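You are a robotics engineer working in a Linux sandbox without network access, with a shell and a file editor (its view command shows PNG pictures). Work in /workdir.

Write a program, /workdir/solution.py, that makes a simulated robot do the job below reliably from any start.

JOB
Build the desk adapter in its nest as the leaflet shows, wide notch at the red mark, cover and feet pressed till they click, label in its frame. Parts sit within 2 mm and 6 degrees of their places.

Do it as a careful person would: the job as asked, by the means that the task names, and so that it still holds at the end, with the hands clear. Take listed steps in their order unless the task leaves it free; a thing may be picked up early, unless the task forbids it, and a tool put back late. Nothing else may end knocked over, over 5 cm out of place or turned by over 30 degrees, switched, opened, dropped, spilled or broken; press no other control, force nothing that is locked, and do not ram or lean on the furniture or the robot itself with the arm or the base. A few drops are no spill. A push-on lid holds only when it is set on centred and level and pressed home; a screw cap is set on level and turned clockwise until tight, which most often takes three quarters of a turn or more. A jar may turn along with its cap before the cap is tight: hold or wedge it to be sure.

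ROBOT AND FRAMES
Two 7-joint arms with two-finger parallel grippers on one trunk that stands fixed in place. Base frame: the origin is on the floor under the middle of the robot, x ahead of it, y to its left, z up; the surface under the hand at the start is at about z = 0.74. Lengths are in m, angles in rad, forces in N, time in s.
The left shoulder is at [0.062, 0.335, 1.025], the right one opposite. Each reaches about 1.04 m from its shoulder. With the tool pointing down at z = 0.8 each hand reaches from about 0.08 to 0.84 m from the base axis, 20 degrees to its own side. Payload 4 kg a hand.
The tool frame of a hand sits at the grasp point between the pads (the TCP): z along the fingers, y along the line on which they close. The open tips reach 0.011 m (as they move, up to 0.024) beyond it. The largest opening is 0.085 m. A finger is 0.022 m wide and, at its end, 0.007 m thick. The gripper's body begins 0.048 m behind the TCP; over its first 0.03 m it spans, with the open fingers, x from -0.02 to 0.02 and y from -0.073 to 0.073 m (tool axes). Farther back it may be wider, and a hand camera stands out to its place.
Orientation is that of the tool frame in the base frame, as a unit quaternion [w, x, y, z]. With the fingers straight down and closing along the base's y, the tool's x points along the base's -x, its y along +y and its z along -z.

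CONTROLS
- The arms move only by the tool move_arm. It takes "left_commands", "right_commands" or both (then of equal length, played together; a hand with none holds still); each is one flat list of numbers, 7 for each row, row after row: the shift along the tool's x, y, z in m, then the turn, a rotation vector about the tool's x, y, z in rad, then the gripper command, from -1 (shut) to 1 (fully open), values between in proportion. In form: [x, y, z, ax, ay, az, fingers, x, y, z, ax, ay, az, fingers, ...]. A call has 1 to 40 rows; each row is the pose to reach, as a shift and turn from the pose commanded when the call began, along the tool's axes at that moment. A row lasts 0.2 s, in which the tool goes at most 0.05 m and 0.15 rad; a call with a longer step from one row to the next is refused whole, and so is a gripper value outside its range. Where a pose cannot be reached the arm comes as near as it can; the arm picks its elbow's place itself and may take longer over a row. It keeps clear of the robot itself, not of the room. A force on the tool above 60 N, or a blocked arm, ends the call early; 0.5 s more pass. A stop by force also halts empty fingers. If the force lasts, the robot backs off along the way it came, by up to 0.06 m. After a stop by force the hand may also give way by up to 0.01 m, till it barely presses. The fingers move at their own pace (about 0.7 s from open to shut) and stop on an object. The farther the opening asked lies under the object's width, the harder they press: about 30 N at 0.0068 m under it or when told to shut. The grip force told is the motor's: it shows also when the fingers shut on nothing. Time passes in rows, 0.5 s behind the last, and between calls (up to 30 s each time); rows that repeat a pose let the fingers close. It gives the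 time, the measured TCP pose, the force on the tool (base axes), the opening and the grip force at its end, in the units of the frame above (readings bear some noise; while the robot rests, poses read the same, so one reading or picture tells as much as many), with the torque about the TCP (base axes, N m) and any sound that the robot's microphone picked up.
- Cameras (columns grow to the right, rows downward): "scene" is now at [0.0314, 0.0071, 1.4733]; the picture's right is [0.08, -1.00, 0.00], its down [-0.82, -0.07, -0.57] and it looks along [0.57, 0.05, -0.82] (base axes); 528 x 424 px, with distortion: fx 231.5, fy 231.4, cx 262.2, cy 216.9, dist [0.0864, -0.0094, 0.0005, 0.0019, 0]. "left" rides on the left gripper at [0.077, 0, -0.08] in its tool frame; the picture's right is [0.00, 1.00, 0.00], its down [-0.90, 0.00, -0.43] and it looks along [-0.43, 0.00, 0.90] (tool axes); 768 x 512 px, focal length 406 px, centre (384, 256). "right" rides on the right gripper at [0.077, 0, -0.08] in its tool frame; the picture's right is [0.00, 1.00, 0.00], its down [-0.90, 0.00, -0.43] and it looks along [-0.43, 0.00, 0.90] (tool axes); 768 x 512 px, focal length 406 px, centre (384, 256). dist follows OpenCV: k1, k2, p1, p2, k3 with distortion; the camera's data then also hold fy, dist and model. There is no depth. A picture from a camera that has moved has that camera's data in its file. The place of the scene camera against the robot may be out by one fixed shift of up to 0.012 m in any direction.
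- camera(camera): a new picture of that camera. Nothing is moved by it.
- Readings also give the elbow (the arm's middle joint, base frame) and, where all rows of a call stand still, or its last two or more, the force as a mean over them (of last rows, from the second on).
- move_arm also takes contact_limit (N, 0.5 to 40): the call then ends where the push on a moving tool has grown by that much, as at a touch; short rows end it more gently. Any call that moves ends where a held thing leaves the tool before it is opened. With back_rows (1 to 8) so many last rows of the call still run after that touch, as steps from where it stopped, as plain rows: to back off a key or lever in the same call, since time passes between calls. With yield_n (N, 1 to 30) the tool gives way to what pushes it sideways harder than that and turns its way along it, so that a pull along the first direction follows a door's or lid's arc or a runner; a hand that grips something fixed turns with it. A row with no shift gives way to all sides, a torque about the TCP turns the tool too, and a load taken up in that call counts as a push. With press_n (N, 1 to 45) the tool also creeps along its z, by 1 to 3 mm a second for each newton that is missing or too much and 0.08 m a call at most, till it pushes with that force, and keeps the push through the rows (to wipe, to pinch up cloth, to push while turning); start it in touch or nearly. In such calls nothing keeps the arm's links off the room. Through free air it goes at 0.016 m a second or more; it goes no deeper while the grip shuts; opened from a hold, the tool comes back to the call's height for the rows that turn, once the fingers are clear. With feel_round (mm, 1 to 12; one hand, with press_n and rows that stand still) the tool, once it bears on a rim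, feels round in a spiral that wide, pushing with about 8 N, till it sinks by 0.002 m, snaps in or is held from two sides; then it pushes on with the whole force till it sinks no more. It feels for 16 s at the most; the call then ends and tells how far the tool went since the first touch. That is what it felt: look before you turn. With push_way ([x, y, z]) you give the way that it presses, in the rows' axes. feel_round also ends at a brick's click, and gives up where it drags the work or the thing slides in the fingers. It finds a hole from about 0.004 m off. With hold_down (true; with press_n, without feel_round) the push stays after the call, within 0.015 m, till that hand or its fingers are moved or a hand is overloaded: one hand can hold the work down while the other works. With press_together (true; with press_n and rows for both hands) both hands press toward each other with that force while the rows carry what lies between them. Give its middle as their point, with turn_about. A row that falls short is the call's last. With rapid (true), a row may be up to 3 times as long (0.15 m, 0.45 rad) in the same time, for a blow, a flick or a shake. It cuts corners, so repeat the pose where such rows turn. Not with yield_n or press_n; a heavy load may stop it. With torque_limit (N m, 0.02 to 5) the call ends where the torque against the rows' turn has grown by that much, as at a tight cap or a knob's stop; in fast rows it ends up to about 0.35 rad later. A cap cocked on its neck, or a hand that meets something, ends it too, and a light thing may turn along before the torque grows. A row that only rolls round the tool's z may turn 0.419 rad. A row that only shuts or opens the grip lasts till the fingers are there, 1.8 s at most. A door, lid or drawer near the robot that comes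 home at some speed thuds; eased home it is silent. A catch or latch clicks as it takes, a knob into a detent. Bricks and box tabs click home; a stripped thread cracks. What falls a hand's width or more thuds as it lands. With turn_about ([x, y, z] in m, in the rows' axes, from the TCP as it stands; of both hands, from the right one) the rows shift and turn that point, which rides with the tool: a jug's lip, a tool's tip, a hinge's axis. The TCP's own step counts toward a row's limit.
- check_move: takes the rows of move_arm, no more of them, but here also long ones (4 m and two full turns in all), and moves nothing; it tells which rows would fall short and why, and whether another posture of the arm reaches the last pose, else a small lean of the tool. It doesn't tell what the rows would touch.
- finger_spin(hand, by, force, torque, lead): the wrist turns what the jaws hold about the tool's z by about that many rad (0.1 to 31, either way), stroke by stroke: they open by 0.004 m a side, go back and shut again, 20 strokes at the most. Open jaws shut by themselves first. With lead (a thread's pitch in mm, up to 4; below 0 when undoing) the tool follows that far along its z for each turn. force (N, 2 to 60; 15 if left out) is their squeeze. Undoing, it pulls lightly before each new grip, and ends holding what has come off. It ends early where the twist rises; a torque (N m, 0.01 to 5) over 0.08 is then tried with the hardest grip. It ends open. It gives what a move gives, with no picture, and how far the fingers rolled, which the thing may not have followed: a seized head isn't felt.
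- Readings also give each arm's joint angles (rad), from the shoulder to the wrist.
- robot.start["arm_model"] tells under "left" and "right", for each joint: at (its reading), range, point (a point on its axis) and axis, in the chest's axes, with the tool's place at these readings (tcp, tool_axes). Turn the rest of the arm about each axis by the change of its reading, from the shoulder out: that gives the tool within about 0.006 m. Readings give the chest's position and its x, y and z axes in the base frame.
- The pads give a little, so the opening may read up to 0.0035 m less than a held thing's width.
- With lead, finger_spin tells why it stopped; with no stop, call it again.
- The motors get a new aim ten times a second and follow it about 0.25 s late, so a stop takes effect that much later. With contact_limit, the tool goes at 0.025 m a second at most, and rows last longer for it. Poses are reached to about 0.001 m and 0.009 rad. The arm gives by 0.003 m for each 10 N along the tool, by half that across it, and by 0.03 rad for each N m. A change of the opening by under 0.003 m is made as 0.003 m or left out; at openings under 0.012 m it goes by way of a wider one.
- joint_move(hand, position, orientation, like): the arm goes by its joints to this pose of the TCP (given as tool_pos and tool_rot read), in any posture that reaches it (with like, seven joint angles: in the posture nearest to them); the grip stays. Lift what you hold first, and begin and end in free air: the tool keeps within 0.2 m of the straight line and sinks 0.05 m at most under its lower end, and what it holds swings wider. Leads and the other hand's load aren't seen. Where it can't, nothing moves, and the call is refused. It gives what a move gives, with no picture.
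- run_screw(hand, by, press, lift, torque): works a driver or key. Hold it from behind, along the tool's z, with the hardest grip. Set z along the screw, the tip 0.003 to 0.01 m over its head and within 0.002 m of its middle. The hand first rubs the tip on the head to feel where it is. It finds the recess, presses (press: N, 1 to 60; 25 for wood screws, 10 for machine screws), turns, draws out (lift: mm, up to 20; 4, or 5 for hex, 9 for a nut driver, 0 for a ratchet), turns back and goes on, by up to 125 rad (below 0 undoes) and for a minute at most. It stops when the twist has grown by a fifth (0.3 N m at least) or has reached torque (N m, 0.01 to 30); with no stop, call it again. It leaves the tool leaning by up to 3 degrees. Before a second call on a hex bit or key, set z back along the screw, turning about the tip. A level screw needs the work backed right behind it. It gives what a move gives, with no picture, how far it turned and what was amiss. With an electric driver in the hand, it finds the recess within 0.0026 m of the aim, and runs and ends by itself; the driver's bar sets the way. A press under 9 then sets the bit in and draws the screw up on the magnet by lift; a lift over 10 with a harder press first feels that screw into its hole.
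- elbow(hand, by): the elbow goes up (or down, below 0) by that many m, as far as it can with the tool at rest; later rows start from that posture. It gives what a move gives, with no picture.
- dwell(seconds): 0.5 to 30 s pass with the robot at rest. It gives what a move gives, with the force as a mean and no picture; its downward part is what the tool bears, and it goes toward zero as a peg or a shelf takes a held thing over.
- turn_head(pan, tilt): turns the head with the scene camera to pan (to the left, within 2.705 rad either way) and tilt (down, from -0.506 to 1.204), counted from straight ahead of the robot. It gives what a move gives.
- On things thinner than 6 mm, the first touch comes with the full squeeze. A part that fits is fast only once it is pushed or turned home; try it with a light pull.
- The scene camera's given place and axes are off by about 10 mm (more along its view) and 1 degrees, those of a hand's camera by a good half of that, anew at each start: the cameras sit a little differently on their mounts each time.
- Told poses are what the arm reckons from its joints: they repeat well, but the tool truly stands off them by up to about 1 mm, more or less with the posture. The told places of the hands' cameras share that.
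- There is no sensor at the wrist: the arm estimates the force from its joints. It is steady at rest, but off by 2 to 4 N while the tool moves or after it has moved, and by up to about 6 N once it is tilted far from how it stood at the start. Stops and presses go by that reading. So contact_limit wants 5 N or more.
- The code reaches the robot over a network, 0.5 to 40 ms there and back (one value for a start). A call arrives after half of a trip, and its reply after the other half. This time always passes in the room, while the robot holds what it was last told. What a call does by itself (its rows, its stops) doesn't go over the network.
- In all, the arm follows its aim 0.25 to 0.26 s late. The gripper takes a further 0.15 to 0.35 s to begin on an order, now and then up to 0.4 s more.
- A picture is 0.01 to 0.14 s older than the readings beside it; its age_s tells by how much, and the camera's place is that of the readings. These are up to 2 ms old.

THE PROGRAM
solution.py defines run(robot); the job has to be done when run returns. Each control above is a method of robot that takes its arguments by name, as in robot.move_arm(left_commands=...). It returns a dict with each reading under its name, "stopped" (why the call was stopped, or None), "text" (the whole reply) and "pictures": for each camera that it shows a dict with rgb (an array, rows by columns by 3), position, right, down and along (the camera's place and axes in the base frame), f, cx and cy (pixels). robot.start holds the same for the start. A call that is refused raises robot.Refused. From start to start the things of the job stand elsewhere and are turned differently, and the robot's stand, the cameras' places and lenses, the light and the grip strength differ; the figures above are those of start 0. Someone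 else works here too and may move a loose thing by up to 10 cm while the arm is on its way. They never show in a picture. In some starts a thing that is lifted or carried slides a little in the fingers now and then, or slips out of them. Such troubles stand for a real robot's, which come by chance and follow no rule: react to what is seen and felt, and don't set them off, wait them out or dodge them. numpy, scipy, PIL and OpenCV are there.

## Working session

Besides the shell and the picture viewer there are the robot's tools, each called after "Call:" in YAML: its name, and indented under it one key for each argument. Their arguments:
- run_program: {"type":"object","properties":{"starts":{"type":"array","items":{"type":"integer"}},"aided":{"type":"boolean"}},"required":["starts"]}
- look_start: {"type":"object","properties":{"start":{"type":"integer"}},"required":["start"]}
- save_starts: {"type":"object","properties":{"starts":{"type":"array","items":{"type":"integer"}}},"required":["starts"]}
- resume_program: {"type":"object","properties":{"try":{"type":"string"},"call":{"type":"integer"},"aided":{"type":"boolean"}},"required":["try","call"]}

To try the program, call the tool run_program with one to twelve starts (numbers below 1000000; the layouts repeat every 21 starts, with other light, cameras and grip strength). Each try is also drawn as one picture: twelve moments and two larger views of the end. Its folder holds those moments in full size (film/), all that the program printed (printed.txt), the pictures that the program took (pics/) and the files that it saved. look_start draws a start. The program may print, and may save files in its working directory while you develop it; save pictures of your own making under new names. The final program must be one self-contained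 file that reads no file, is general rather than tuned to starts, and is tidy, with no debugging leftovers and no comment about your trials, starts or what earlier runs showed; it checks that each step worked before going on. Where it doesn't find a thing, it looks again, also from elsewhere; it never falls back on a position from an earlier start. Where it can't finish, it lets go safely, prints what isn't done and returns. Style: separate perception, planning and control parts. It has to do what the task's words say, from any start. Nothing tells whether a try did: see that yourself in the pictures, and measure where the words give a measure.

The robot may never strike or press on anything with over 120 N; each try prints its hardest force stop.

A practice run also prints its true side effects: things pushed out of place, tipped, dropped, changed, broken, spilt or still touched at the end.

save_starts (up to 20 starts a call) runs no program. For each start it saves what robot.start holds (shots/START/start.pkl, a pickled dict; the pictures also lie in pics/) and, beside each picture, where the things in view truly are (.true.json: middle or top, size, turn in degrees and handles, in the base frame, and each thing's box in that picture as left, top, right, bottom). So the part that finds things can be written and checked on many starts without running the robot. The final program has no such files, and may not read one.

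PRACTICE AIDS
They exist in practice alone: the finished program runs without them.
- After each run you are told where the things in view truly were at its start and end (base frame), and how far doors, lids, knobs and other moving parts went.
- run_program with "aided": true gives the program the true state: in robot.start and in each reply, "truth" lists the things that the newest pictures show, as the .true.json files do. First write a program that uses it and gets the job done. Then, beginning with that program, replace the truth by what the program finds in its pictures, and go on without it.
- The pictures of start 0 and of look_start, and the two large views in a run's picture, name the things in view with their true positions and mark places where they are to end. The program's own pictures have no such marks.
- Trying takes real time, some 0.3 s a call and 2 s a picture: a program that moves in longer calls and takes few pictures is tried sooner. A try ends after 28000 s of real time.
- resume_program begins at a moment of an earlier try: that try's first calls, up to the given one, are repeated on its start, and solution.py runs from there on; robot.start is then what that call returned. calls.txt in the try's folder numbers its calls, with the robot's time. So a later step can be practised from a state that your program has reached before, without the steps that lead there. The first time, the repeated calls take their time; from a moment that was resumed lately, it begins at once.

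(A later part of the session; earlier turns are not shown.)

```bash
cd /workdir/dev; wc -l src/*.py; cat build.py tail.py hooks.py m1.py
```

```text
   111 src/00_geometry.py
   114 src/10_shape.py
   218 src/11_models.py
    82 src/12_kinds.py
    39 src/13_room.py
   196 src/20_vision.py
   143 src/21_find.py
   136 src/22_bench.py
   156 src/23_close.py
    73 src/40_linkage.py
   282 src/41_grips.py
   137 src/60_arm.py
   200 src/61_hands.py
    77 src/62_label.py
   167 src/80_job.py
  2131 total
"""python build.py [tail.py]: joins src/*.py (and a dev tail) into solution.py"""
import sys,glob
def source(): return '\n\n'.join(open(f).read().rstrip('\n')+'\n' for f in sorted(glob.glob('/workdir/dev/src/*.py')))
if __name__=='__main__':
    s=source()+''.join('\n\n'+open(t).read() for t in sys.argv[1:])
    compile(s,'solution.py','exec'); open('/workdir/solution.py','w').write(s); print(s.count('\n'),'lines')
# ---- dev tail: logging, snapshots
import pickle,copyreg,functools,time,os,traceback,glob
np.set_printoptions(precision=2,suppress=True,linewidth=200)
_K={k.name:k for k in globals().copy().values() if isinstance(k,Kind)}
class _Rec:
    def __init__(s,r,n=0): s._r,s.n,s.start,s.Refused,s.last,s.truth,s.np=r,n,r.start,r.Refused,r.start,r.start.get('truth'),0
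    def __getattr__(s,k):
        f=getattr(s._r,k)
        def g(**kw):
            s.n+=1; r=f(**kw); s.last=r if 'clock' in r else s.last
            if r.get('truth'): s.truth=r['truth']
            ex=[l for l in r['text'].split('\n') if l.strip() and not l.startswith(('left_','right_','clock','chest','head '))and k!='camera']
            ex=[l for l in ex if not l.startswith(_QUIET)]
            if ex or r['stopped']: print('      #%d %s %s'%(s.n,{a:b for a,b in kw.items() if 'commands' not in a and a not in('push_way','like','orientation','position')},' | '.join(ex)[:330] or r['stopped']))
            return r
        return g
_QUIET=('left joints allow','right joints allow')
def _log(*a): print('%4d %5.0f'%(REC.n,REC.last['clock']),*a)
def _st(s): return np.r_[s[:3]*1e3,s[3:]/DEG]
def _wrap(o,name,after=None,before=None):
    f=o[name] if isinstance(o,dict) else getattr(o,name)
    def g(*a,**k):
        if before: before(*a,**k)
        r=f(*a,**k)
        if after: after(r,*a,**k)
        return r
    o.__setitem__(name,g) if isinstance(o,dict) else setattr(o,name,g)
def _th(t): return '%s %s y%.0f t%.0f s%.2f m%.2f'%(t.kind.name.split()[-1],t.T[:3,3]*1e3,yaw_of(t.T)/DEG,tilt_of(t.T)/DEG,t.score,t.margin)
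def _pic(r,arm,reply=None):
    r.n=REC.n
    with open('p%04d.pk'%REC.n if reply is None else 'p0000%s.pk'%arm.side,'wb') as f:
        pickle.dump(dict(jpg=cv2.imencode('.png',r.rgb)[1],f=r.f,c=r.centre+0.5,tool=r.tool,mount=arm.mount,width=arm.width,side=arm.side,things=[(t.kind.name,t.T,t.built) for t in JOB[0].bench.things] if JOB else []),f)
JOB=[]
def _save(job,i):
    b=job.bench
    pickle.dump(dict(n=REC.n,i=i,level=b.level,bare=b.bare,fix=[(s.bounds,T) for s,T in b.fixtures],things=[(t.kind.name,t.T,t.score,t.margin,t.built) for t in b.things],surveys=job.surveys,last=job.hands.last.side,
        arms={k:dict(mount=a.mount,aim=a.aim,offset=a.offset,opening=a.opening) for k,a in job.hands.arms.items()},start={k:v for k,v in START.items() if k in('arm_model','chest position')}),open('snap%02d.pk'%i,'wb'))
def _load(robot,f):
    global REC,START
    d=pickle.load(open(f,'rb')); REC=_Rec(robot,d['n']); START=dict(robot.start); START.update(d['start'])
    START['pictures']={k:robot.camera(camera=k)['pictures'][k] for k in('left','right')}; REC.n+=2; REC.start=START
    job=Job(REC); b=job.bench; b.level,b.bare,job.surveys=d['level'],d['bare'],d['surveys']; job.hands.last=job.hands.arms[d['last']]
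    b.fixtures=[(box_shape('pink',*(bd[1]*1e3)),T) for bd,T in d['fix']]; b.things=[Thing(_K[n],*r) for n,*r in d['things']]
    for k,a in job.hands.arms.items(): a.__dict__.update(d['arms'][k])
    JOB[:]=[job]; return job,d['i']
def _begin(robot):
    global REC,START
    REC=_Rec(robot); START=robot.start; job=Job(REC); JOB[:]=[job]; return job
def _truth(*names): return [(t['name'].split()[-1],t['centre'],t['yaw'],t['tilt']) for t in REC.truth or [] if any(n in t['name'] for n in names)]
_wrap(Arm,'picture',_pic)
_wrap(Arm,'calibrate',lambda r,a,p:_log('mount',a.side,r,_st(step_between(MOUNT,a.mount))))
_wrap(Job,'survey',lambda r,j:_log('survey','; '.join(_th(t) for t in j.bench.things if not t.built)))
_wrap(Job,'look_close',lambda r,j,t:_log('close',r,_th(t)))
_wrap(Job,'look_about',lambda r,j,k,p,f:_log('ABOUT',f,'; '.join(_th(t) for t in j.bench.loose(k))))
_wrap(Job,'recover',before=lambda j,s:_log('SLIP',_th(s.thing)))
_wrap(Job,'do',before=lambda j,s:(_save(j,STEPS.index(s)),_log('=== STEP',STEPS.index(s),s.kind.name)))
_wrap(Planner,'next_move',lambda m,p,t,s:_log('plan',m and (('RAKE',m.side,m.begin[:3,3],m.end[:3,3]) if isinstance(m,Rake) else (m.side,'final' if m.final else 'relay','lean %.0f/%.0f roll %.0f head %.0f open %.0f'%(np.arcsin(m.take[2,0])/DEG,np.arcsin((m.goal@m.grip)[2,0])/DEG,np.arcsin(m.take[2,1])/DEG,np.arctan2((m.goal@m.grip)[1,0],(m.goal@m.grip)[0,0])/DEG,(m.opening-m.width)*1e3)))))
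_wrap(Hands,'pick_up',lambda r,h,m:_log('pick',r,'w %.1f'%(h.arms[m.side].width*1e3),_th(m.thing)))
_f0=Load.take
def _tk(l,fit,p,o):
    b=p.tool@l.pose; c=frame(carry(b,EZ*l.thing.kind.hold[0]),p.tool[:3,:3]); first=l.marks is None; _f0(l,fit,p,o)
    _log(' held' if first else ' SLID','m%.2f'%fit.match,_st(step_between(c,fit.T@inv(b)@c)),'marks',len(l.marks[0]))
Load.take=_tk
_wrap(Load,'marks_kept',lambda r,l,p:setattr(l,'kept',r))
_wrap(globals(),'sight_nest',lambda r,*a:r or _log(' NEST NOT SEEN'))
_wrap(Hands,'sight_both',lambda r,h,a,s:_log(' miss',_st(step_between(r[1],a.load.thing.T)),'lag',(a.aim-a.pose)[:3,3]*1e3,'k%.2f'%a.load.kept))
_wrap(Hands,'press',lambda r,h,*k:_log('PRESS',r))
_wrap(Hands,'put_aside',before=lambda h,a:_log('ASIDE'))
_wrap(Hands,'set_in',lambda r,h,a,*k:_log('set_in',r,'click',a.clicked))
_wrap(Arm,'probe',lambda r,a,way,*k,**kw:_log(' probe',r,'F',a.force,'end',(a.pose-way[-1])[:3,3]*1e3))
def _in(r,b,t,s,ps):
    pl=b.place_for(s,near=r[1].T); fr=Fit(t.kind.shape,r[1].T,ps,FREELY,(8,5,3,2),b.screens(t)); sh=ps[-1].tint_shares(t.kind.shape,r[1].T,b.screens(t))
    _log('inspect',r[0],_st(step_between(pl,r[1].T)),'m%.2f'%r[1].match,'free',_st(step_between(pl,fr.T)),'m%.2f'%fr.match,'tint %.2f/%d'%(sh.mean() if len(sh) else -1,len(sh)))
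_wrap(globals(),'inspect',_in)
_wrap(globals(),'notch_evidence',lambda r,*a:_log(' notch %.2f'%r))
_wrap(Arm,'read',lambda r,a,rep:a.tangled and _log(' TANGLED',a.side,a.elbow,a.joints))
_wrap(Arm,'unfold',lambda r,a,T:_log(' UNFOLD',r,a.side,a.joints))
def run(robot):
    import sys
    out=sys.stdout; sys.stdout=open('log.txt','w',buffering=1); t0=time.time()
    try:
        job=_begin(robot); job.survey()
        for s in STEPS: job.do(s)
        _save(job,12)
    except Exception: traceback.print_exc(file=sys.stdout); print(traceback.format_exc()[-300:],file=out)
    print('real',time.time()-t0,file=out); sys.stdout=out
```

```bash
cd /workdir/dev; cat src/00_geometry.py src/10_shape.py src/11_models.py src/12_kinds.py src/13_room.py
```

```text
"""Builds the desk adapter in its nest.

Geometry and Models hold the arithmetic and the shapes of the things. Perception finds the things
in the pictures of the hand cameras, Planning chooses hands, grips and ways, Control moves the arms,
and Job goes through the leaflet, checking each step before the next.

Poses are 4x4 matrices in the base frame. Each part's own origin is the middle of its underside,
and its own y points to the red mark once it is in its place.
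"""
import itertools
import re
from dataclasses import dataclass, replace
from functools import cached_property, lru_cache

import cv2
import numpy as np
from scipy.spatial.transform import Rotation

# ======================================================================================== Geometry

MM = 1e-3
DEG = np.pi / 180
EX, EY, EZ = np.eye(3)
QUADRANTS = ((1, 1), (-1, 1), (-1, -1), (1, -1))
norm, inv = np.linalg.norm, np.linalg.inv


def turn(vector):
    """Rotation matrix of a rotation vector."""
    return cv2.Rodrigues(np.asarray(vector, float))[0]


def turn_of(R):
    return Rotation.from_matrix(R).as_rotvec()


def swing(a, b):
    """The shortest turn from the direction a to the direction b, as a rotation vector."""
    axis = np.cross(a, b)
    return unit(axis) * np.arctan2(norm(axis), a @ b)


def frame(p=(0, 0, 0), R=None):
    T = np.eye(4)
    T[:3, 3] = p
    if R is not None:
        T[:3, :3] = R
    return T


def flat(x, y, z, yaw=0.0):
    return frame((x, y, z), turn(EZ * yaw))


def carry(T, points):
    return np.asarray(points) @ T[:3, :3].T + T[:3, 3]


def raised(T, height):
    return frame(EZ * height) @ T


def backed(T, distance):
    """The tool pose drawn back along the fingers."""
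    return T @ frame(-EZ * distance)


def step_between(A, B):
    """Shift and rotation vector that lead from A to B, in the axes of A."""
    D = inv(A) @ B
    return np.r_[D[:3, 3], turn_of(D[:3, :3])]


def stepped(A, step):
    return A @ frame(step[:3], turn(step[3:]))


def gap_between(A, B):
    step = step_between(A, B)
    return norm(step[:3]), norm(step[3:])


def blend(A, B, share):
    return stepped(A, step_between(A, B) * share)


def unit(v):
    return v / (norm(v, axis=-1, keepdims=True) + 1e-12)


def wrap(angle, period=2 * np.pi):
    return (angle + period / 2) % period - period / 2


def yaw_of(T):
    return np.arctan2(T[1, 0] - T[0, 1], T[0, 0] + T[1, 1])


def tilt_of(T):
    return np.arccos(np.clip(T[2, 2], -1, 1))


def grid(*axes):
    """All combinations of values from -half to half, for each (half, step)."""
    ranges = [np.arange(-round(half / step), round(half / step) + 1) * step for half, step in axes]
    return np.stack(np.meshgrid(*ranges, indexing='ij'), -1).reshape(-1, len(axes))


def hand_axes(heading, lean=0.0):
    """Fingers down, the camera on the side of `heading`, the fingers leant toward that side."""
    return turn(EZ * heading) @ np.diag([1.0, -1.0, -1.0]) @ turn(EY * lean)
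# ========================================================================================== Models


class Shape:
    """Sampled edges of a thing, boxes that fill it and spots of its colours. Built in mm, kept in m."""

    def __init__(self, spacing=1.5):
        self.spacing = spacing
        self.rows, self.blocks, self.dabs = [], [], []

    def count(self, length):
        return max(1, int(round(length / self.spacing)))

    def line(self, a, b, radius=0.0, out=EZ, span=0.0, tag=0):
        """An edge; with a radius, the outline of a round bar, seen within `span` degrees of `out`."""
        a, b = np.array(a, float), np.array(b, float)
        n = self.count(norm(b - a))
        limit = np.cos(np.radians(span)) if radius else -2.0
        for s in (np.arange(n) + 0.5) / n:
            self.rows.append([*(a + s * (b - a)), *unit(b - a), radius, *unit(np.array(out, float)), limit, tag])

    def path(self, points, closed=False, **kw):
        points = list(points)
        for a, b in zip(points, points[1:] + points[:closed]):
            self.line(a, b, **kw)

    def outline(self, hx, hy, z, cut=0.0, y=0.0, **kw):
        """A level rectangle without its corners."""
        for s in (-1, 1):
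            self.line((s * hx, y - hy + cut, z), (s * hx, y + hy - cut, z), **kw)
            self.line((cut - hx, y + s * hy, z), (hx - cut, y + s * hy, z), **kw)

    def ring(self, centre, radius, axis=2, tag=0):
        u, v = np.eye(3)[(axis + 1) % 3], np.eye(3)[(axis + 2) % 3]
        n = max(12, self.count(2 * np.pi * radius))
        for a in np.arange(n) * 2 * np.pi / n:
            point = np.array(centre) + radius * (u * np.cos(a) + v * np.sin(a))
            self.rows.append([*point, *(v * np.cos(a) - u * np.sin(a)), 0, *EZ, -2, tag])

    def rod(self, a, b, radius, **kw):
        """The two outlines of a cylinder, and its filling."""
        a, b = np.array(a, float), np.array(b, float)
        for sign in (1, -1):
            self.line(a, b, radius=sign * radius, span=180, **kw)
        axis = int(np.argmax(abs(b - a)))
        for wide in (0.38, 0.7, 0.92):
            half = np.roll([0, wide, np.sqrt(1 - wide ** 2)], axis) * radius
            self.block(a - half, b + half)

    def block(self, a, b):
        self.blocks.append([np.minimum(a, b), np.maximum(a, b)])

    def box(self, hx, hy, z0, z1, y=0.0, cut=0.5):
        self.block((-hx, y - hy, z0), (hx, y + hy, z1))
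        self.outline(hx, hy, z1, cut, y)
        self.outline(hx, hy, z0, cut, y)
        for sx, sy in QUADRANTS:
            self.line((sx * hx, y + sy * hy, z0 + cut), (sx * hx, y + sy * hy, z1 - cut))

    def slab(self, hx, hy, z0, z1, fillet):
        """A box with rounded upper edges."""
        self.block((-hx, -hy, z0), (hx, hy, z1 - fillet))
        self.block((fillet - hx, fillet - hy, z0), (hx - fillet, hy - fillet, z1))
        self.outline(hx, hy, z0 + 0.3, 4)
        for k in (-1, 1):
            x, y, z = k * (hx - fillet), k * (hy - fillet), z1 - fillet
            self.line((x, 4 - hy, z), (x, hy - 4, z), fillet, (k, 0, 1), 45)
            self.line((4 - hx, y, z), (hx - 4, y, z), fillet, (0, k, 1), 45)

    def paint(self, tint, a, b, count=3, normal=(0, 0, 0)):
        """Spots of this tint on the face from corner a to b; with a normal, they count only while it points up."""
        shares = (np.arange(count) + 0.5) / count
        for point in itertools.product(*([p] if p == q else p + (q - p) * shares for p, q in zip(a, b))):
            self.dabs.append((point, normal, tint))

    def paint_box(self, tint, hx, hy, height):
        for k, z in ((-1, 0), (1, height)):
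            self.paint(tint, (k * hx, -hy, 0), (k * hx, hy, height), 4, k * EX)
            self.paint(tint, (-hx, k * hy, 0), (hx, k * hy, height), 4, k * EY)
            self.paint(tint, (-hx, -hy, z), (hx, hy, z), 4, k * EZ)

    def done(self):
        spots, self.normals, self.tints = (np.array([dab[k] for dab in self.dabs]) for k in range(3))
        self.spots = spots * MM
        rows = np.array(self.rows)
        self.point, self.tangent, self.radius = rows[:, :3] * MM, rows[:, 3:6], rows[:, 6] * MM
        self.out, self.limit, self.tag = rows[:, 7:10], rows[:, 10], rows[:, 11].astype(int)
        self.boxes = np.array(self.blocks, float).reshape(-1, 2, 3) * MM
        self.bounds = np.array([self.boxes[:, 0].min(0), self.boxes[:, 1].max(0)])
        self.corners = np.array(list(itertools.product(*self.bounds.T)))
        return self

    def hides(self, points, eye, grow=-0.12 * MM):
        """Which points are hidden from the eye, both in the shape's own frame."""
        near, far = 0.0, 1.0
        for k in range(3):
            way = eye[k] - points[:, k, None]
            way = 1.0 / np.where(abs(way) < 1e-9, 1e-9, way)
            a, b = ((self.boxes[:, end, k] + margin - points[:, k, None]) * way for end, margin in enumerate((-grow, grow)))
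            near, far = np.maximum(near, np.minimum(a, b)), np.minimum(far, np.maximum(a, b))
        return (far > near).any(1)

    def shown_spots(self, T, eye):
        """Which colour spots count for this eye while the shape stands at T."""
        lit = (self.normals @ T[2, :3] > 0.5) | ~self.normals.any(1)
        return lit & ~self.hides(self.spots, carry(inv(T), eye), -0.2 * MM)

    def seen_from(self, eye):
        """The edge points for this eye, and which of them the shape itself leaves in sight."""
        side = unit(np.cross(self.tangent, eye - self.point))
        facing = (side * self.out).sum(1)
        side *= np.where(self.limit > -1, np.sign(facing), 1.0)[:, None]
        points = self.point + side * self.radius[:, None]
        return points, (abs(facing) >= self.limit) & ~self.hides(points, eye)
END = 1  # tags the edges that tell one end of a thing from the other
NOTCHES = 10.76, 6.9  # half widths of the wide and of the narrow notch, in mm
WIDEST = 0.085
MOUNT = frame((0.077, 0, -0.0797), turn(-EY * 0.4449) @ turn(EZ * np.pi / 2))


def tip_beyond(width):
    """How far the finger tips reach beyond the TCP at this opening."""
    return 0.0241 - 0.055 + np.sqrt(0.055 ** 2 - (width / 2 - 0.0062) ** 2)


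@lru_cache(64)
def finger_shape(width):
    s = Shape(0.8)
    end, half, corner = tip_beyond(width) / MM + 1.0, 10.93, 5.12
    root, bend = end - 37.5, end - corner
    for side in (-1, 1):
        inner, seam, outer = (side * (width / MM / 2 + depth) for depth in (0.12, 1.66, 6.76))
        s.block((-half, inner + side * 0.2, root), (half, outer - side * 0.2, bend))
        s.block((corner - half, inner + side * 0.2, root), (half - corner, outer - side * 0.2, end))
        s.block((-7, outer, root), (7, outer + side * 6, end - 14))
        s.block((-half, inner + side * 2, root - 30), (half - 1, outer + side * 25, root - 1))
        for x, y in ((half, outer), (half, seam), (-half, inner)):
            s.line((x, y, root + 1), (x, y, bend))
        s.line((corner - half, inner, end), (half - corner, inner, end))
        s.line((half, seam + side * 0.5, root), (half, outer - side * 0.5, root))
        s.line((half - 1, inner, root), (1 - half, inner, root))
        s.line((half - corner, inner + side, bend), (half - corner, outer - side, bend), corner, (1, 0, 1), 45)
        s.path([(corner - half - corner * np.cos(a), inner, bend + corner * np.sin(a)) for a in np.arange(5) * np.pi / 8])
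    return s.done()


def nest_shape():
    s = Shape(2.0)
    s.slab(58, 86, 0, 12, 2.4)
    for quadrant in QUADRANTS:
        m = np.array([*quadrant, 1])
        for x, y, z in ((31.4, 64.2, 21.9), (29.4, 62.3, 12)):
            s.path(m * [(x, 35.8, z), (40.9, 35.8, z), (40.9, 73.5, z), (13.85, 73.5, z), (13.85, y, z), (x, y, z)], True)
        s.path(m * [(29.4, 35.8, 18.9), (29.4, 62.3, 18.9), (13.85, 62.3, 18.9)])
        for x, y, z in ((31.4, 64.2, 21.9), (29.4, 62.3, 18.9)):
            s.block(m * (x, 35.8, 12), m * (40.9, 73.5, z))
            s.block(m * (13.85, y, 12), m * (40.9, 73.5, z))
        s.ring(m * (49.3, 76.7, 12.7), 4.05)
        s.ring(m * (49.3, 76.7, 14.1), 1.4)
    s.outline(11.2, 8, 17.9, 2, 73.1, tag=END)
    s.block((-11.2, 65.1, 12), (11.2, 81.1, 17.9))
    s.paint('red', (-9, 67, 17.9), (9, 79, 17.9))
    s.paint('beige', (-11, -81, 12), (11, -65, 12), 2)
    s.paint('beige', (-58, -74, 12), (58, 74, 12), 6)
    return s.done()


def shell_shape():
    s = Shape()
    s.block((-28, -61, 0), (28, 61, 3))
    s.paint('dark', (-25, -38, 3), (25, 38, 3), 4)
    for k, notch, pocket in ((1, 10.76, 12.5), (-1, 6.65, 8.5)):
        s.block((k * 25.9, -57.5, 0), (k * 29, 57.5, 18))
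        s.line((k * 29, -57.5, 18), (k * 29, 57.5, 18))
        s.line((k * 25.9, -58.9, 18), (k * 25.9, 58.9, 18))
        s.line((k * 25.9, -38.6, 3), (k * 25.9, 38.6, 3))
        s.line((k * 27, -57.5, 2), (k * 27, 57.5, 2), 2, (k, 0, -1), 45)
        s.line((-24.5, k * 60, 2), (24.5, k * 60, 2), 2, (0, k, -1), 45)
        s.block((-notch, k * 58.9, 0), (notch, k * 62, 9.5))
        s.path([(-notch, k * 58.9, 9.5), (notch, k * 58.9, 9.5), (notch, k * 62, 9.5), (-notch, k * 62, 9.5)], True, tag=END)
        s.block((-25.9, k * 42.6, 0), (25.9, k * 44.8, 12.3))
        s.block((-25.9, k * 38.6, 0), (25.9, k * 42.6, 7.1))
        for y, z in ((42.6, 12.3), (44.8, 12.3), (38.6, 7.1), (38.6, 3), (42.6, 7.1)):
            s.line((-25.9, k * y, z), (25.9, k * y, z))
        for j in (1, -1):
            m = np.array([j, k, 1])
            s.block(m * (notch, 58.9, 0), m * (27.8, 62, 18))
            s.paint('dark', m * (15, 48, 14.1), m * (27, 60, 14.1), 2)
            s.line(m * (25.9, 58.9, 18), m * (notch, 58.9, 18))
            s.path(m * [(notch, 62, 18), (24.5, 62, 18), (27.7, 60.7, 18), (29, 57.5, 18)])
            s.path(m * [(notch, 58.9, 9.5), (notch, 58.9, 18), (notch, 62, 18), (notch, 62, 9.5)], tag=END)
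            s.block(m * (pocket, 44.8, 0), m * (pocket + 2.35, 58.9, 14.1))
            for x in (pocket, pocket + 2.35):
                s.line(m * (x, 44.8, 14.1), m * (x, 58.9, 14.1), tag=END)
            s.line(m * (24.5, 57.5, 2), m * (24.5, 57.5, 17), 4.5, (j, k, 0), 45)
    return s.done()


def channel_shape():
    s = Shape()
    s.block((-25.5, -38, 0), (25.5, 38, 1))
    s.paint('amber', (-24.5, -38, 1), (24.5, 38, 1), 5)
    for k in (1, -1):
        s.block((k * 24.5, -38, 0), (k * 25.5, 38, 24))
        s.paint('amber', (k * 24.5, -38, 1), (k * 24.5, 38, 24))
        for x, z in ((25.5, 24), (24.5, 24), (25.5, 0), (24.5, 1)):
            s.line((k * x, -38, z), (k * x, 38, z))
        s.line((-25.5, k * 38, 1), (25.5, k * 38, 1))
        for x in (-25.5, -24.5, 24.5, 25.5):
            s.line((x, k * 38, 1), (x, k * 38, 24))
    return s.done()


def board_shape():
    s = Shape(1.2)
    s.block((-23.5, -42, 0), (23.5, 42, 1.6))
    s.outline(23.5, 42, 1.6, 0.5)
    s.block((-16.7, -10.9, 1.6), (16.7, 11.2, 20.5))
    s.block((-9, -15.2, 4.6), (9, 15.6, 17.4))
    for k in (1, -1):
        s.line((k * 16.2, -8.3, 20), (k * 16.2, 8.7, 20), 1, (k, 0, 1), 45)
        for half, y, z in ((16.2, 9.5, 21), (15.2, 11.05, 20.8), (9, 15.4, 17.4)):
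            s.line((-half, 0.2 + k * y, z), (half, 0.2 + k * y, z))
        for x in (-17.2, 17.2):
            s.line((x, 0.2 + k * 9.5, 3.6), (x, 0.2 + k * 9.5, 19))
    s.paint('yellow', (-17, -9, 21), (17, 9, 21), 4)
    for k in (1, -1):
        s.paint('yellow', (-8, k * 13.3, 17.4), (8, k * 13.3, 17.4), 2)
    s.paint('brown', (-16, 30, 13.5), (16, 38, 13.5))
    s.rod((-16.7, 34, 7.6), (16.55, 34, 7.6), 5.9, tag=END)
    for x in (-16.7, 16.55):
        s.ring((x, 34, 7.6), 5.9, axis=0, tag=END)
    for x in (-14.03, -3.1, 7.83):
        s.rod((x, -34.8, 1.6), (x, -34.8, 13), 4.27, tag=END)
        s.ring((x, -34.8, 13), 3.04, tag=END)
    return s.done()


def plug_shape(tint, half, nose, facing, pins=()):
    s = Shape(0.8)
    s.box(half, 6.66, 0.4, 23.2, cut=1.0)
    s.block((1.5 - half, -5.1, 0), (half - 1.5, 5.1, 24))
    s.paint_box(tint, half, 6.7, 24)
    back, front = facing * 6.66, facing * 9.55
    s.paint('black', (-nose, front, 7), (nose, front, 20), 2)
    s.paint('black', (-nose, facing * 8.3, 20.2), (nose, facing * 8.3, 20.2), 6)
    s.block((-nose, 0, 7), (nose, front, 20.2))
    s.path([(-nose, front, 7), (-nose, front, 20.2), (nose, front, 20.2), (nose, front, 7)], True, tag=END)
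    s.line((-nose, back, 20.2), (nose, back, 20.2), tag=END)
    for x in (-nose, nose):
        s.path([(x, back, 7), (x, back, 20.2), (x, front, 20.2)], tag=END)
    for x in pins:
        s.ring((x, front, 12.5), 1.24, axis=1, tag=END)
    return s.done()


def box_shape(tint, hx, hy, height):
    s = Shape(1.0)
    s.box(hx, hy, 0, height)
    s.paint_box(tint, hx, hy, height)
    return s.done()


def pad_shape():
    s = Shape(1.0)
    s.block((-11.5, -11.5, 0.3), (11.5, 11.5, 2.7))
    s.block((-10, -10, 0), (10, 10, 3))
    for k, (z, up) in itertools.product((1, -1), ((0.6, -1), (2.4, 1))):
        s.line((k * 11.4, -11, z), (k * 11.4, 11, z), 0.6, (k, 0, up), 45)
        s.line((-11, k * 11.4, z), (11, k * 11.4, z), 0.6, (0, k, up), 45)
    s.paint_box('blue', 12, 12, 3)
    return s.done()


def foot_shape():
    s = Shape(0.6)
    s.rod((0, 0, 3.9), (0, 0, 10.5), 6.47)
    s.rod((0, 0, 0), (0, 0, 3.9), 1.8, tag=END)
    s.block((-3.8, -3.8, 4), (3.8, 3.8, 12))
    s.ring((0, 0, 0), 1.8, tag=END)
    s.ring((0, 0, 3.9), 6.47)
    s.ring((0, 0, 10.5), 6.47)
    s.ring((0, 0, 12), 5.48, tag=END)
    s.paint('grey', (-5, -5, 12), (5, 5, 12), 4, EZ)
    s.paint('grey', (-5, -5, 4), (5, 5, 4), 4, -EZ)
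    for a in np.arange(12) * np.pi / 6:
        x, y = 6.5 * np.cos(a), 6.5 * np.sin(a)
        s.paint('grey', (x, y, 4), (x, y, 10.5), 2, (np.cos(a), np.sin(a), 0))
    return s.done()


def label_shape():
    s = Shape(1.0)
    s.block((-17, -28, 0), (17, 28, 0.4))
    s.outline(17, 28, 0.4, 0.5)
    s.paint('white', (-17, -28, 0.4), (17, 28, 0.4), 5)
    return s.done()


def feeder_shape():
    s = Shape(2.5)
    s.slab(60, 55, 0, 75, 3)
    s.block((-50, -63, 73), (50, -55, 75))
    s.line((-50, -63, 75), (50, -63, 75), tag=END)
    s.paint('slate', (-60, -20, 75), (60, 55, 75), 5)
    for k in (1, -1):
        s.paint('slate', (k * 22, -55, 75), (k * 60, -20, 75), 2)
    s.paint('white', (-15, -53, 75.4), (15, -33, 75.4), 2)
    return s.done()


def cover_shape():
    s = Shape()
    s.block((-27, -60, 4.5), (27, 60, 20))
    s.block((-29, -58, 0), (29, 58, 18))
    s.block((-25, -62, 4.5), (25, 62, 18))
    for k, notch in zip((1, -1), NOTCHES):
        s.line((k * 27, -58, 18), (k * 27, 58, 18), 2, (k, 0, 1), 45)
        s.line((-25, k * 60, 18), (25, k * 60, 18), 2, (0, k, 1), 45)
        s.line((k * 29, -58, 0.1), (k * 29, 58, 0.1))
        s.line((-notch, k * 62, 4.3), (notch, k * 62, 4.3))
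        for j in (1, -1):
            m = np.array([j, k, 1])
            s.block(m * (notch, 59, 0), m * (27.8, 62, 5.5))
            s.line(m * (notch, 62, 0.1), m * (25, 62, 0.1))
            s.line(m * (25, 58, 1), m * (25, 58, 18), 4, (j, k, 0), 45)
            s.ring(m * (19.14, 49.33, 20), 5.9)
            s.ring(m * (19.14, 49.33, 20), 2.4)
    s.paint('dark', (-29, -62, 20), (29, 62, 20), 6)
    s.outline(18, 29.3, 20, 0.5)
    s.outline(19, 30.3, 20, 0.5)
    return s.done()
@dataclass(eq=False)
class Kind:
    """A kind of thing: how it looks, how it may lie and how it is held. Lengths are in m."""
    name: str
    shape: Shape
    tint: str
    face: tuple  # half sizes and height of the face that shows the tint from above
    widths: tuple = ()  # across the jaws when they close along its x and along its y; 0 where they can't
    hold: tuple = ()  # height at which it is held, and the lowest that the fingers may go when it is set in
    alike: int = 1  # in how many turns about its own z it is the same; 0 if it is round
    count: int = 1
    stand: float = 0.0  # height over the bench at which it is offered
    tumbles: tuple = ()  # other ways in which it can lie, as turns about its own x and y in degrees


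def mm(*values):
    return tuple(value * MM for value in values)


ON_ANY_SIDE = ((90, 0), (-90, 0), (0, 90), (0, -90), (180, 0))
NEST = Kind('nest', nest_shape(), 'beige', mm(58, 86, 12))
FEEDER = Kind('label feeder', feeder_shape(), 'slate', mm(60, 55, 75))
SHELL = Kind('lower shell', shell_shape(), 'dark', mm(29, 62, 12), mm(58, 0), mm(11, 3))
CHANNEL = Kind('shield channel', channel_shape(), 'amber', mm(24, 38, 4), mm(51, 0), mm(21, 16), alike=2)
BOARD = Kind('circuit board', board_shape(), 'yellow', mm(17, 15, 21), mm(34.2, 30.8), mm(13, 7))
BLOCK = Kind('output block', plug_shape('orange', 8, 5.6, -1), 'orange', mm(8, 6.7, 24), mm(16, 16.3), mm(20, 15.8),
             tumbles=ON_ANY_SIDE)
INLET = Kind('inlet', plug_shape('grey', 11.92, 9.74, 1, (-4.36, 4.36)), 'grey', mm(12, 6.7, 24), mm(24, 16.3),
             mm(20, 15.8), tumbles=ON_ANY_SIDE)
PAD = Kind('thermal pad', pad_shape(), 'blue', mm(12, 12, 3), mm(0, 24), mm(1.5, -3.5), alike=4, stand=0.018)
CAN = Kind('shield can', box_shape('copper', 19.25, 17.25, 23.8), 'copper', mm(19.5, 17.5, 24), mm(39, 35), mm(17, 10), alike=2,
           tumbles=((90, 0), (0, 90)))
COVER = Kind('cover', cover_shape(), 'dark', mm(29, 62, 20), mm(58, 0), mm(12, 4))
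FOOT = Kind('rubber foot', foot_shape(), 'grey', mm(6, 6, 12), mm(13, 0), mm(8, 3.7), alike=0, count=4,
            tumbles=((180, 0), (90, 0), (41.6, 0)))
LABEL = Kind('label', label_shape(), 'white', mm(17, 28, 0.4), alike=2, stand=0.0752)


@dataclass(eq=False)
class Step:
    """One step of the leaflet: a part, the thing that takes it, and its place on that thing."""
    kind: Kind
    base: Kind
    place: tuple
    entry: float  # height over its place from which it may touch something
    jaws: int = 0  # its own axis along which the jaws must close to find room
    snap: float = 0.0  # height over its place at which it rests until it is pressed
    press: float = 0.0  # force that makes it click
    wall: tuple = (0, 0, 0)  # a small shift toward the wall along which it is slid down
    guided: bool = True  # whether it goes down only where it belongs


STEPS = [Step(SHELL, NEST, mm(0, 0, 12), 10 * MM),
         Step(CHANNEL, SHELL, mm(0, 0, 3), 15 * MM),
         Step(BOARD, SHELL, mm(0, 0, 7), 20.5 * MM, jaws=1),
         Step(BLOCK, SHELL, mm(0, -51.85, 3), 15 * MM, wall=mm(0, -0.9, 0)),
         Step(INLET, SHELL, mm(0, 51.85, 3), 15 * MM, wall=mm(0, 0.9, 0)),
         Step(PAD, BOARD, mm(0, 0, 21), 2 * MM, jaws=1, guided=False),
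         Step(CAN, BOARD, mm(0, 0, 1.6), 22.5 * MM, jaws=1),
         Step(COVER, SHELL, mm(0, 0, 18), 15 * MM, snap=3 * MM, press=30),
         *(Step(FOOT, COVER, mm(19.14 * sx, 49.33 * sy, 17), 3 * MM, snap=1.5 * MM, press=25) for sx, sy in QUADRANTS)]
LABEL_STEP = Step(LABEL, COVER, mm(0, 0, 20), 0)
LABEL_ON_FEEDER = frame(mm(0, -59, 75.2))

# Ranges of lightness, redness and blueness, as logarithms against the green mat's, with grey at zero.
TINTS = {
    'mat': ((-1.2, 0.5), (-0.55, -0.17), (-0.3, -0.03)),
    'black': ((-3.0, -0.6), (-0.3, 0.2), (-0.2, 0.2)),
    'dark': ((-3.0, -0.15), (-0.15, 0.08), (-0.03, 0.22)),
    'slate': ((-0.8, 0.1), (-0.1, 0.02), (0.02, 0.14)),
    'grey': ((-0.25, 0.65), (-0.07, 0.05), (-0.04, 0.08)),
    'white': ((0.2, 1.2), (-0.12, 0.1), (-0.12, 0.08)),
    'beige': ((0.05, 0.9), (-0.03, 0.12), (-0.2, -0.06)),
    'red': ((-1.2, 0.7), (0.17, 1.6), (-0.2, 0.2)),
    'brown': ((-1.5, 0.2), (0.1, 0.8), (-0.5, 0.0)),
    'pink': ((-0.5, 0.4), (0.22, 0.38), (0.0, 0.14)),
    'blue': ((-0.2, 0.7), (-0.6, -0.25), (0.1, 0.4)),
    'yellow': ((0.15, 1.0), (-0.08, 0.12), (-1.6, -0.45)),
    'amber': ((-0.7, 0.5), (0.2, 0.45), (-1.7, -0.6)),
    'orange': ((-0.8, 0.5), (0.48, 0.85), (-1.4, -0.4)),
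    'copper': ((-1.1, 0.8), (0.17, 0.53), (-0.62, -0.24)),
}
def clearance(balls, solids, rough=False):
    """The least room between balls (x, y, z, radius) and solids (shape, pose), up to 30 mm."""
    least = 30 * MM
    for shape, T in solids:
        local = (balls[:, :3] - T[:3, 3]) @ T[:3, :3]
        room = norm(local - np.clip(local, *shape.bounds), axis=1) - balls[:, 3]
        near = room < least
        if near.any() and len(shape.boxes) > 1 and not rough:
            local = local[near, None]
            room = norm(local - np.clip(local, shape.boxes[:, 0], shape.boxes[:, 1]), axis=2) - balls[near, 3:]
        least = min(least, room.min())
    return least


def balls_at(T, balls):
    return np.c_[carry(T, balls[:, :3]), balls[:, 3]]


@lru_cache(64)
def hand_balls(width):
    """Balls along the outline of the hand at this opening, in the tool frame."""
    w, end = width / MM / 2, tip_beyond(width) / MM + 1
    pad = [(11, end - 37), (11, end - 5.1), (9.5, end - 1.5), (5.8, end), (0, end)]
    chains = [([(x, w + depth, z) for x, z in pad], 0, 3) for depth in (0.2, 3.4, 6.8)]
    chains += [([(0, w + 11, end - 16), (5, w + 11, end - 16), (5, w + 11, end - 37)], 3, 5),
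               ([(8, w + 11, end - 40), (8, w + 26, end - 59), (8, 57 + w / 7, -70 - w / 2)], 9, 8),
               ([(14, w + 7, end - 52), (14, 13, -84)], 9, 8)]
    balls = [(sx * x, sy * y, z, radius) for path, radius, spacing in chains for a, b in zip(path, path[1:])
             for x, y, z in np.linspace(a, b, int(norm(np.subtract(a, b)) / spacing) + 2) for sx, sy in QUADRANTS]
    balls += [(77, y, -92, 30) for y in (-12, 12)] + [(50, 0, z, 45) for z in (-150, -200)]
    balls += [(0, 0, z, 50) for z in range(-120, -340, -30)]
    return np.unique(np.round(balls, 3), axis=0) * MM


@lru_cache(16)
def shape_balls(shape):
    """Points all through the box that holds a shape."""
    axes = [np.linspace(low, high, int((high - low) / (10 * MM)) + 2) for low, high in shape.bounds.T]
    return np.array(list(itertools.product(*axes, [0.0])))
```

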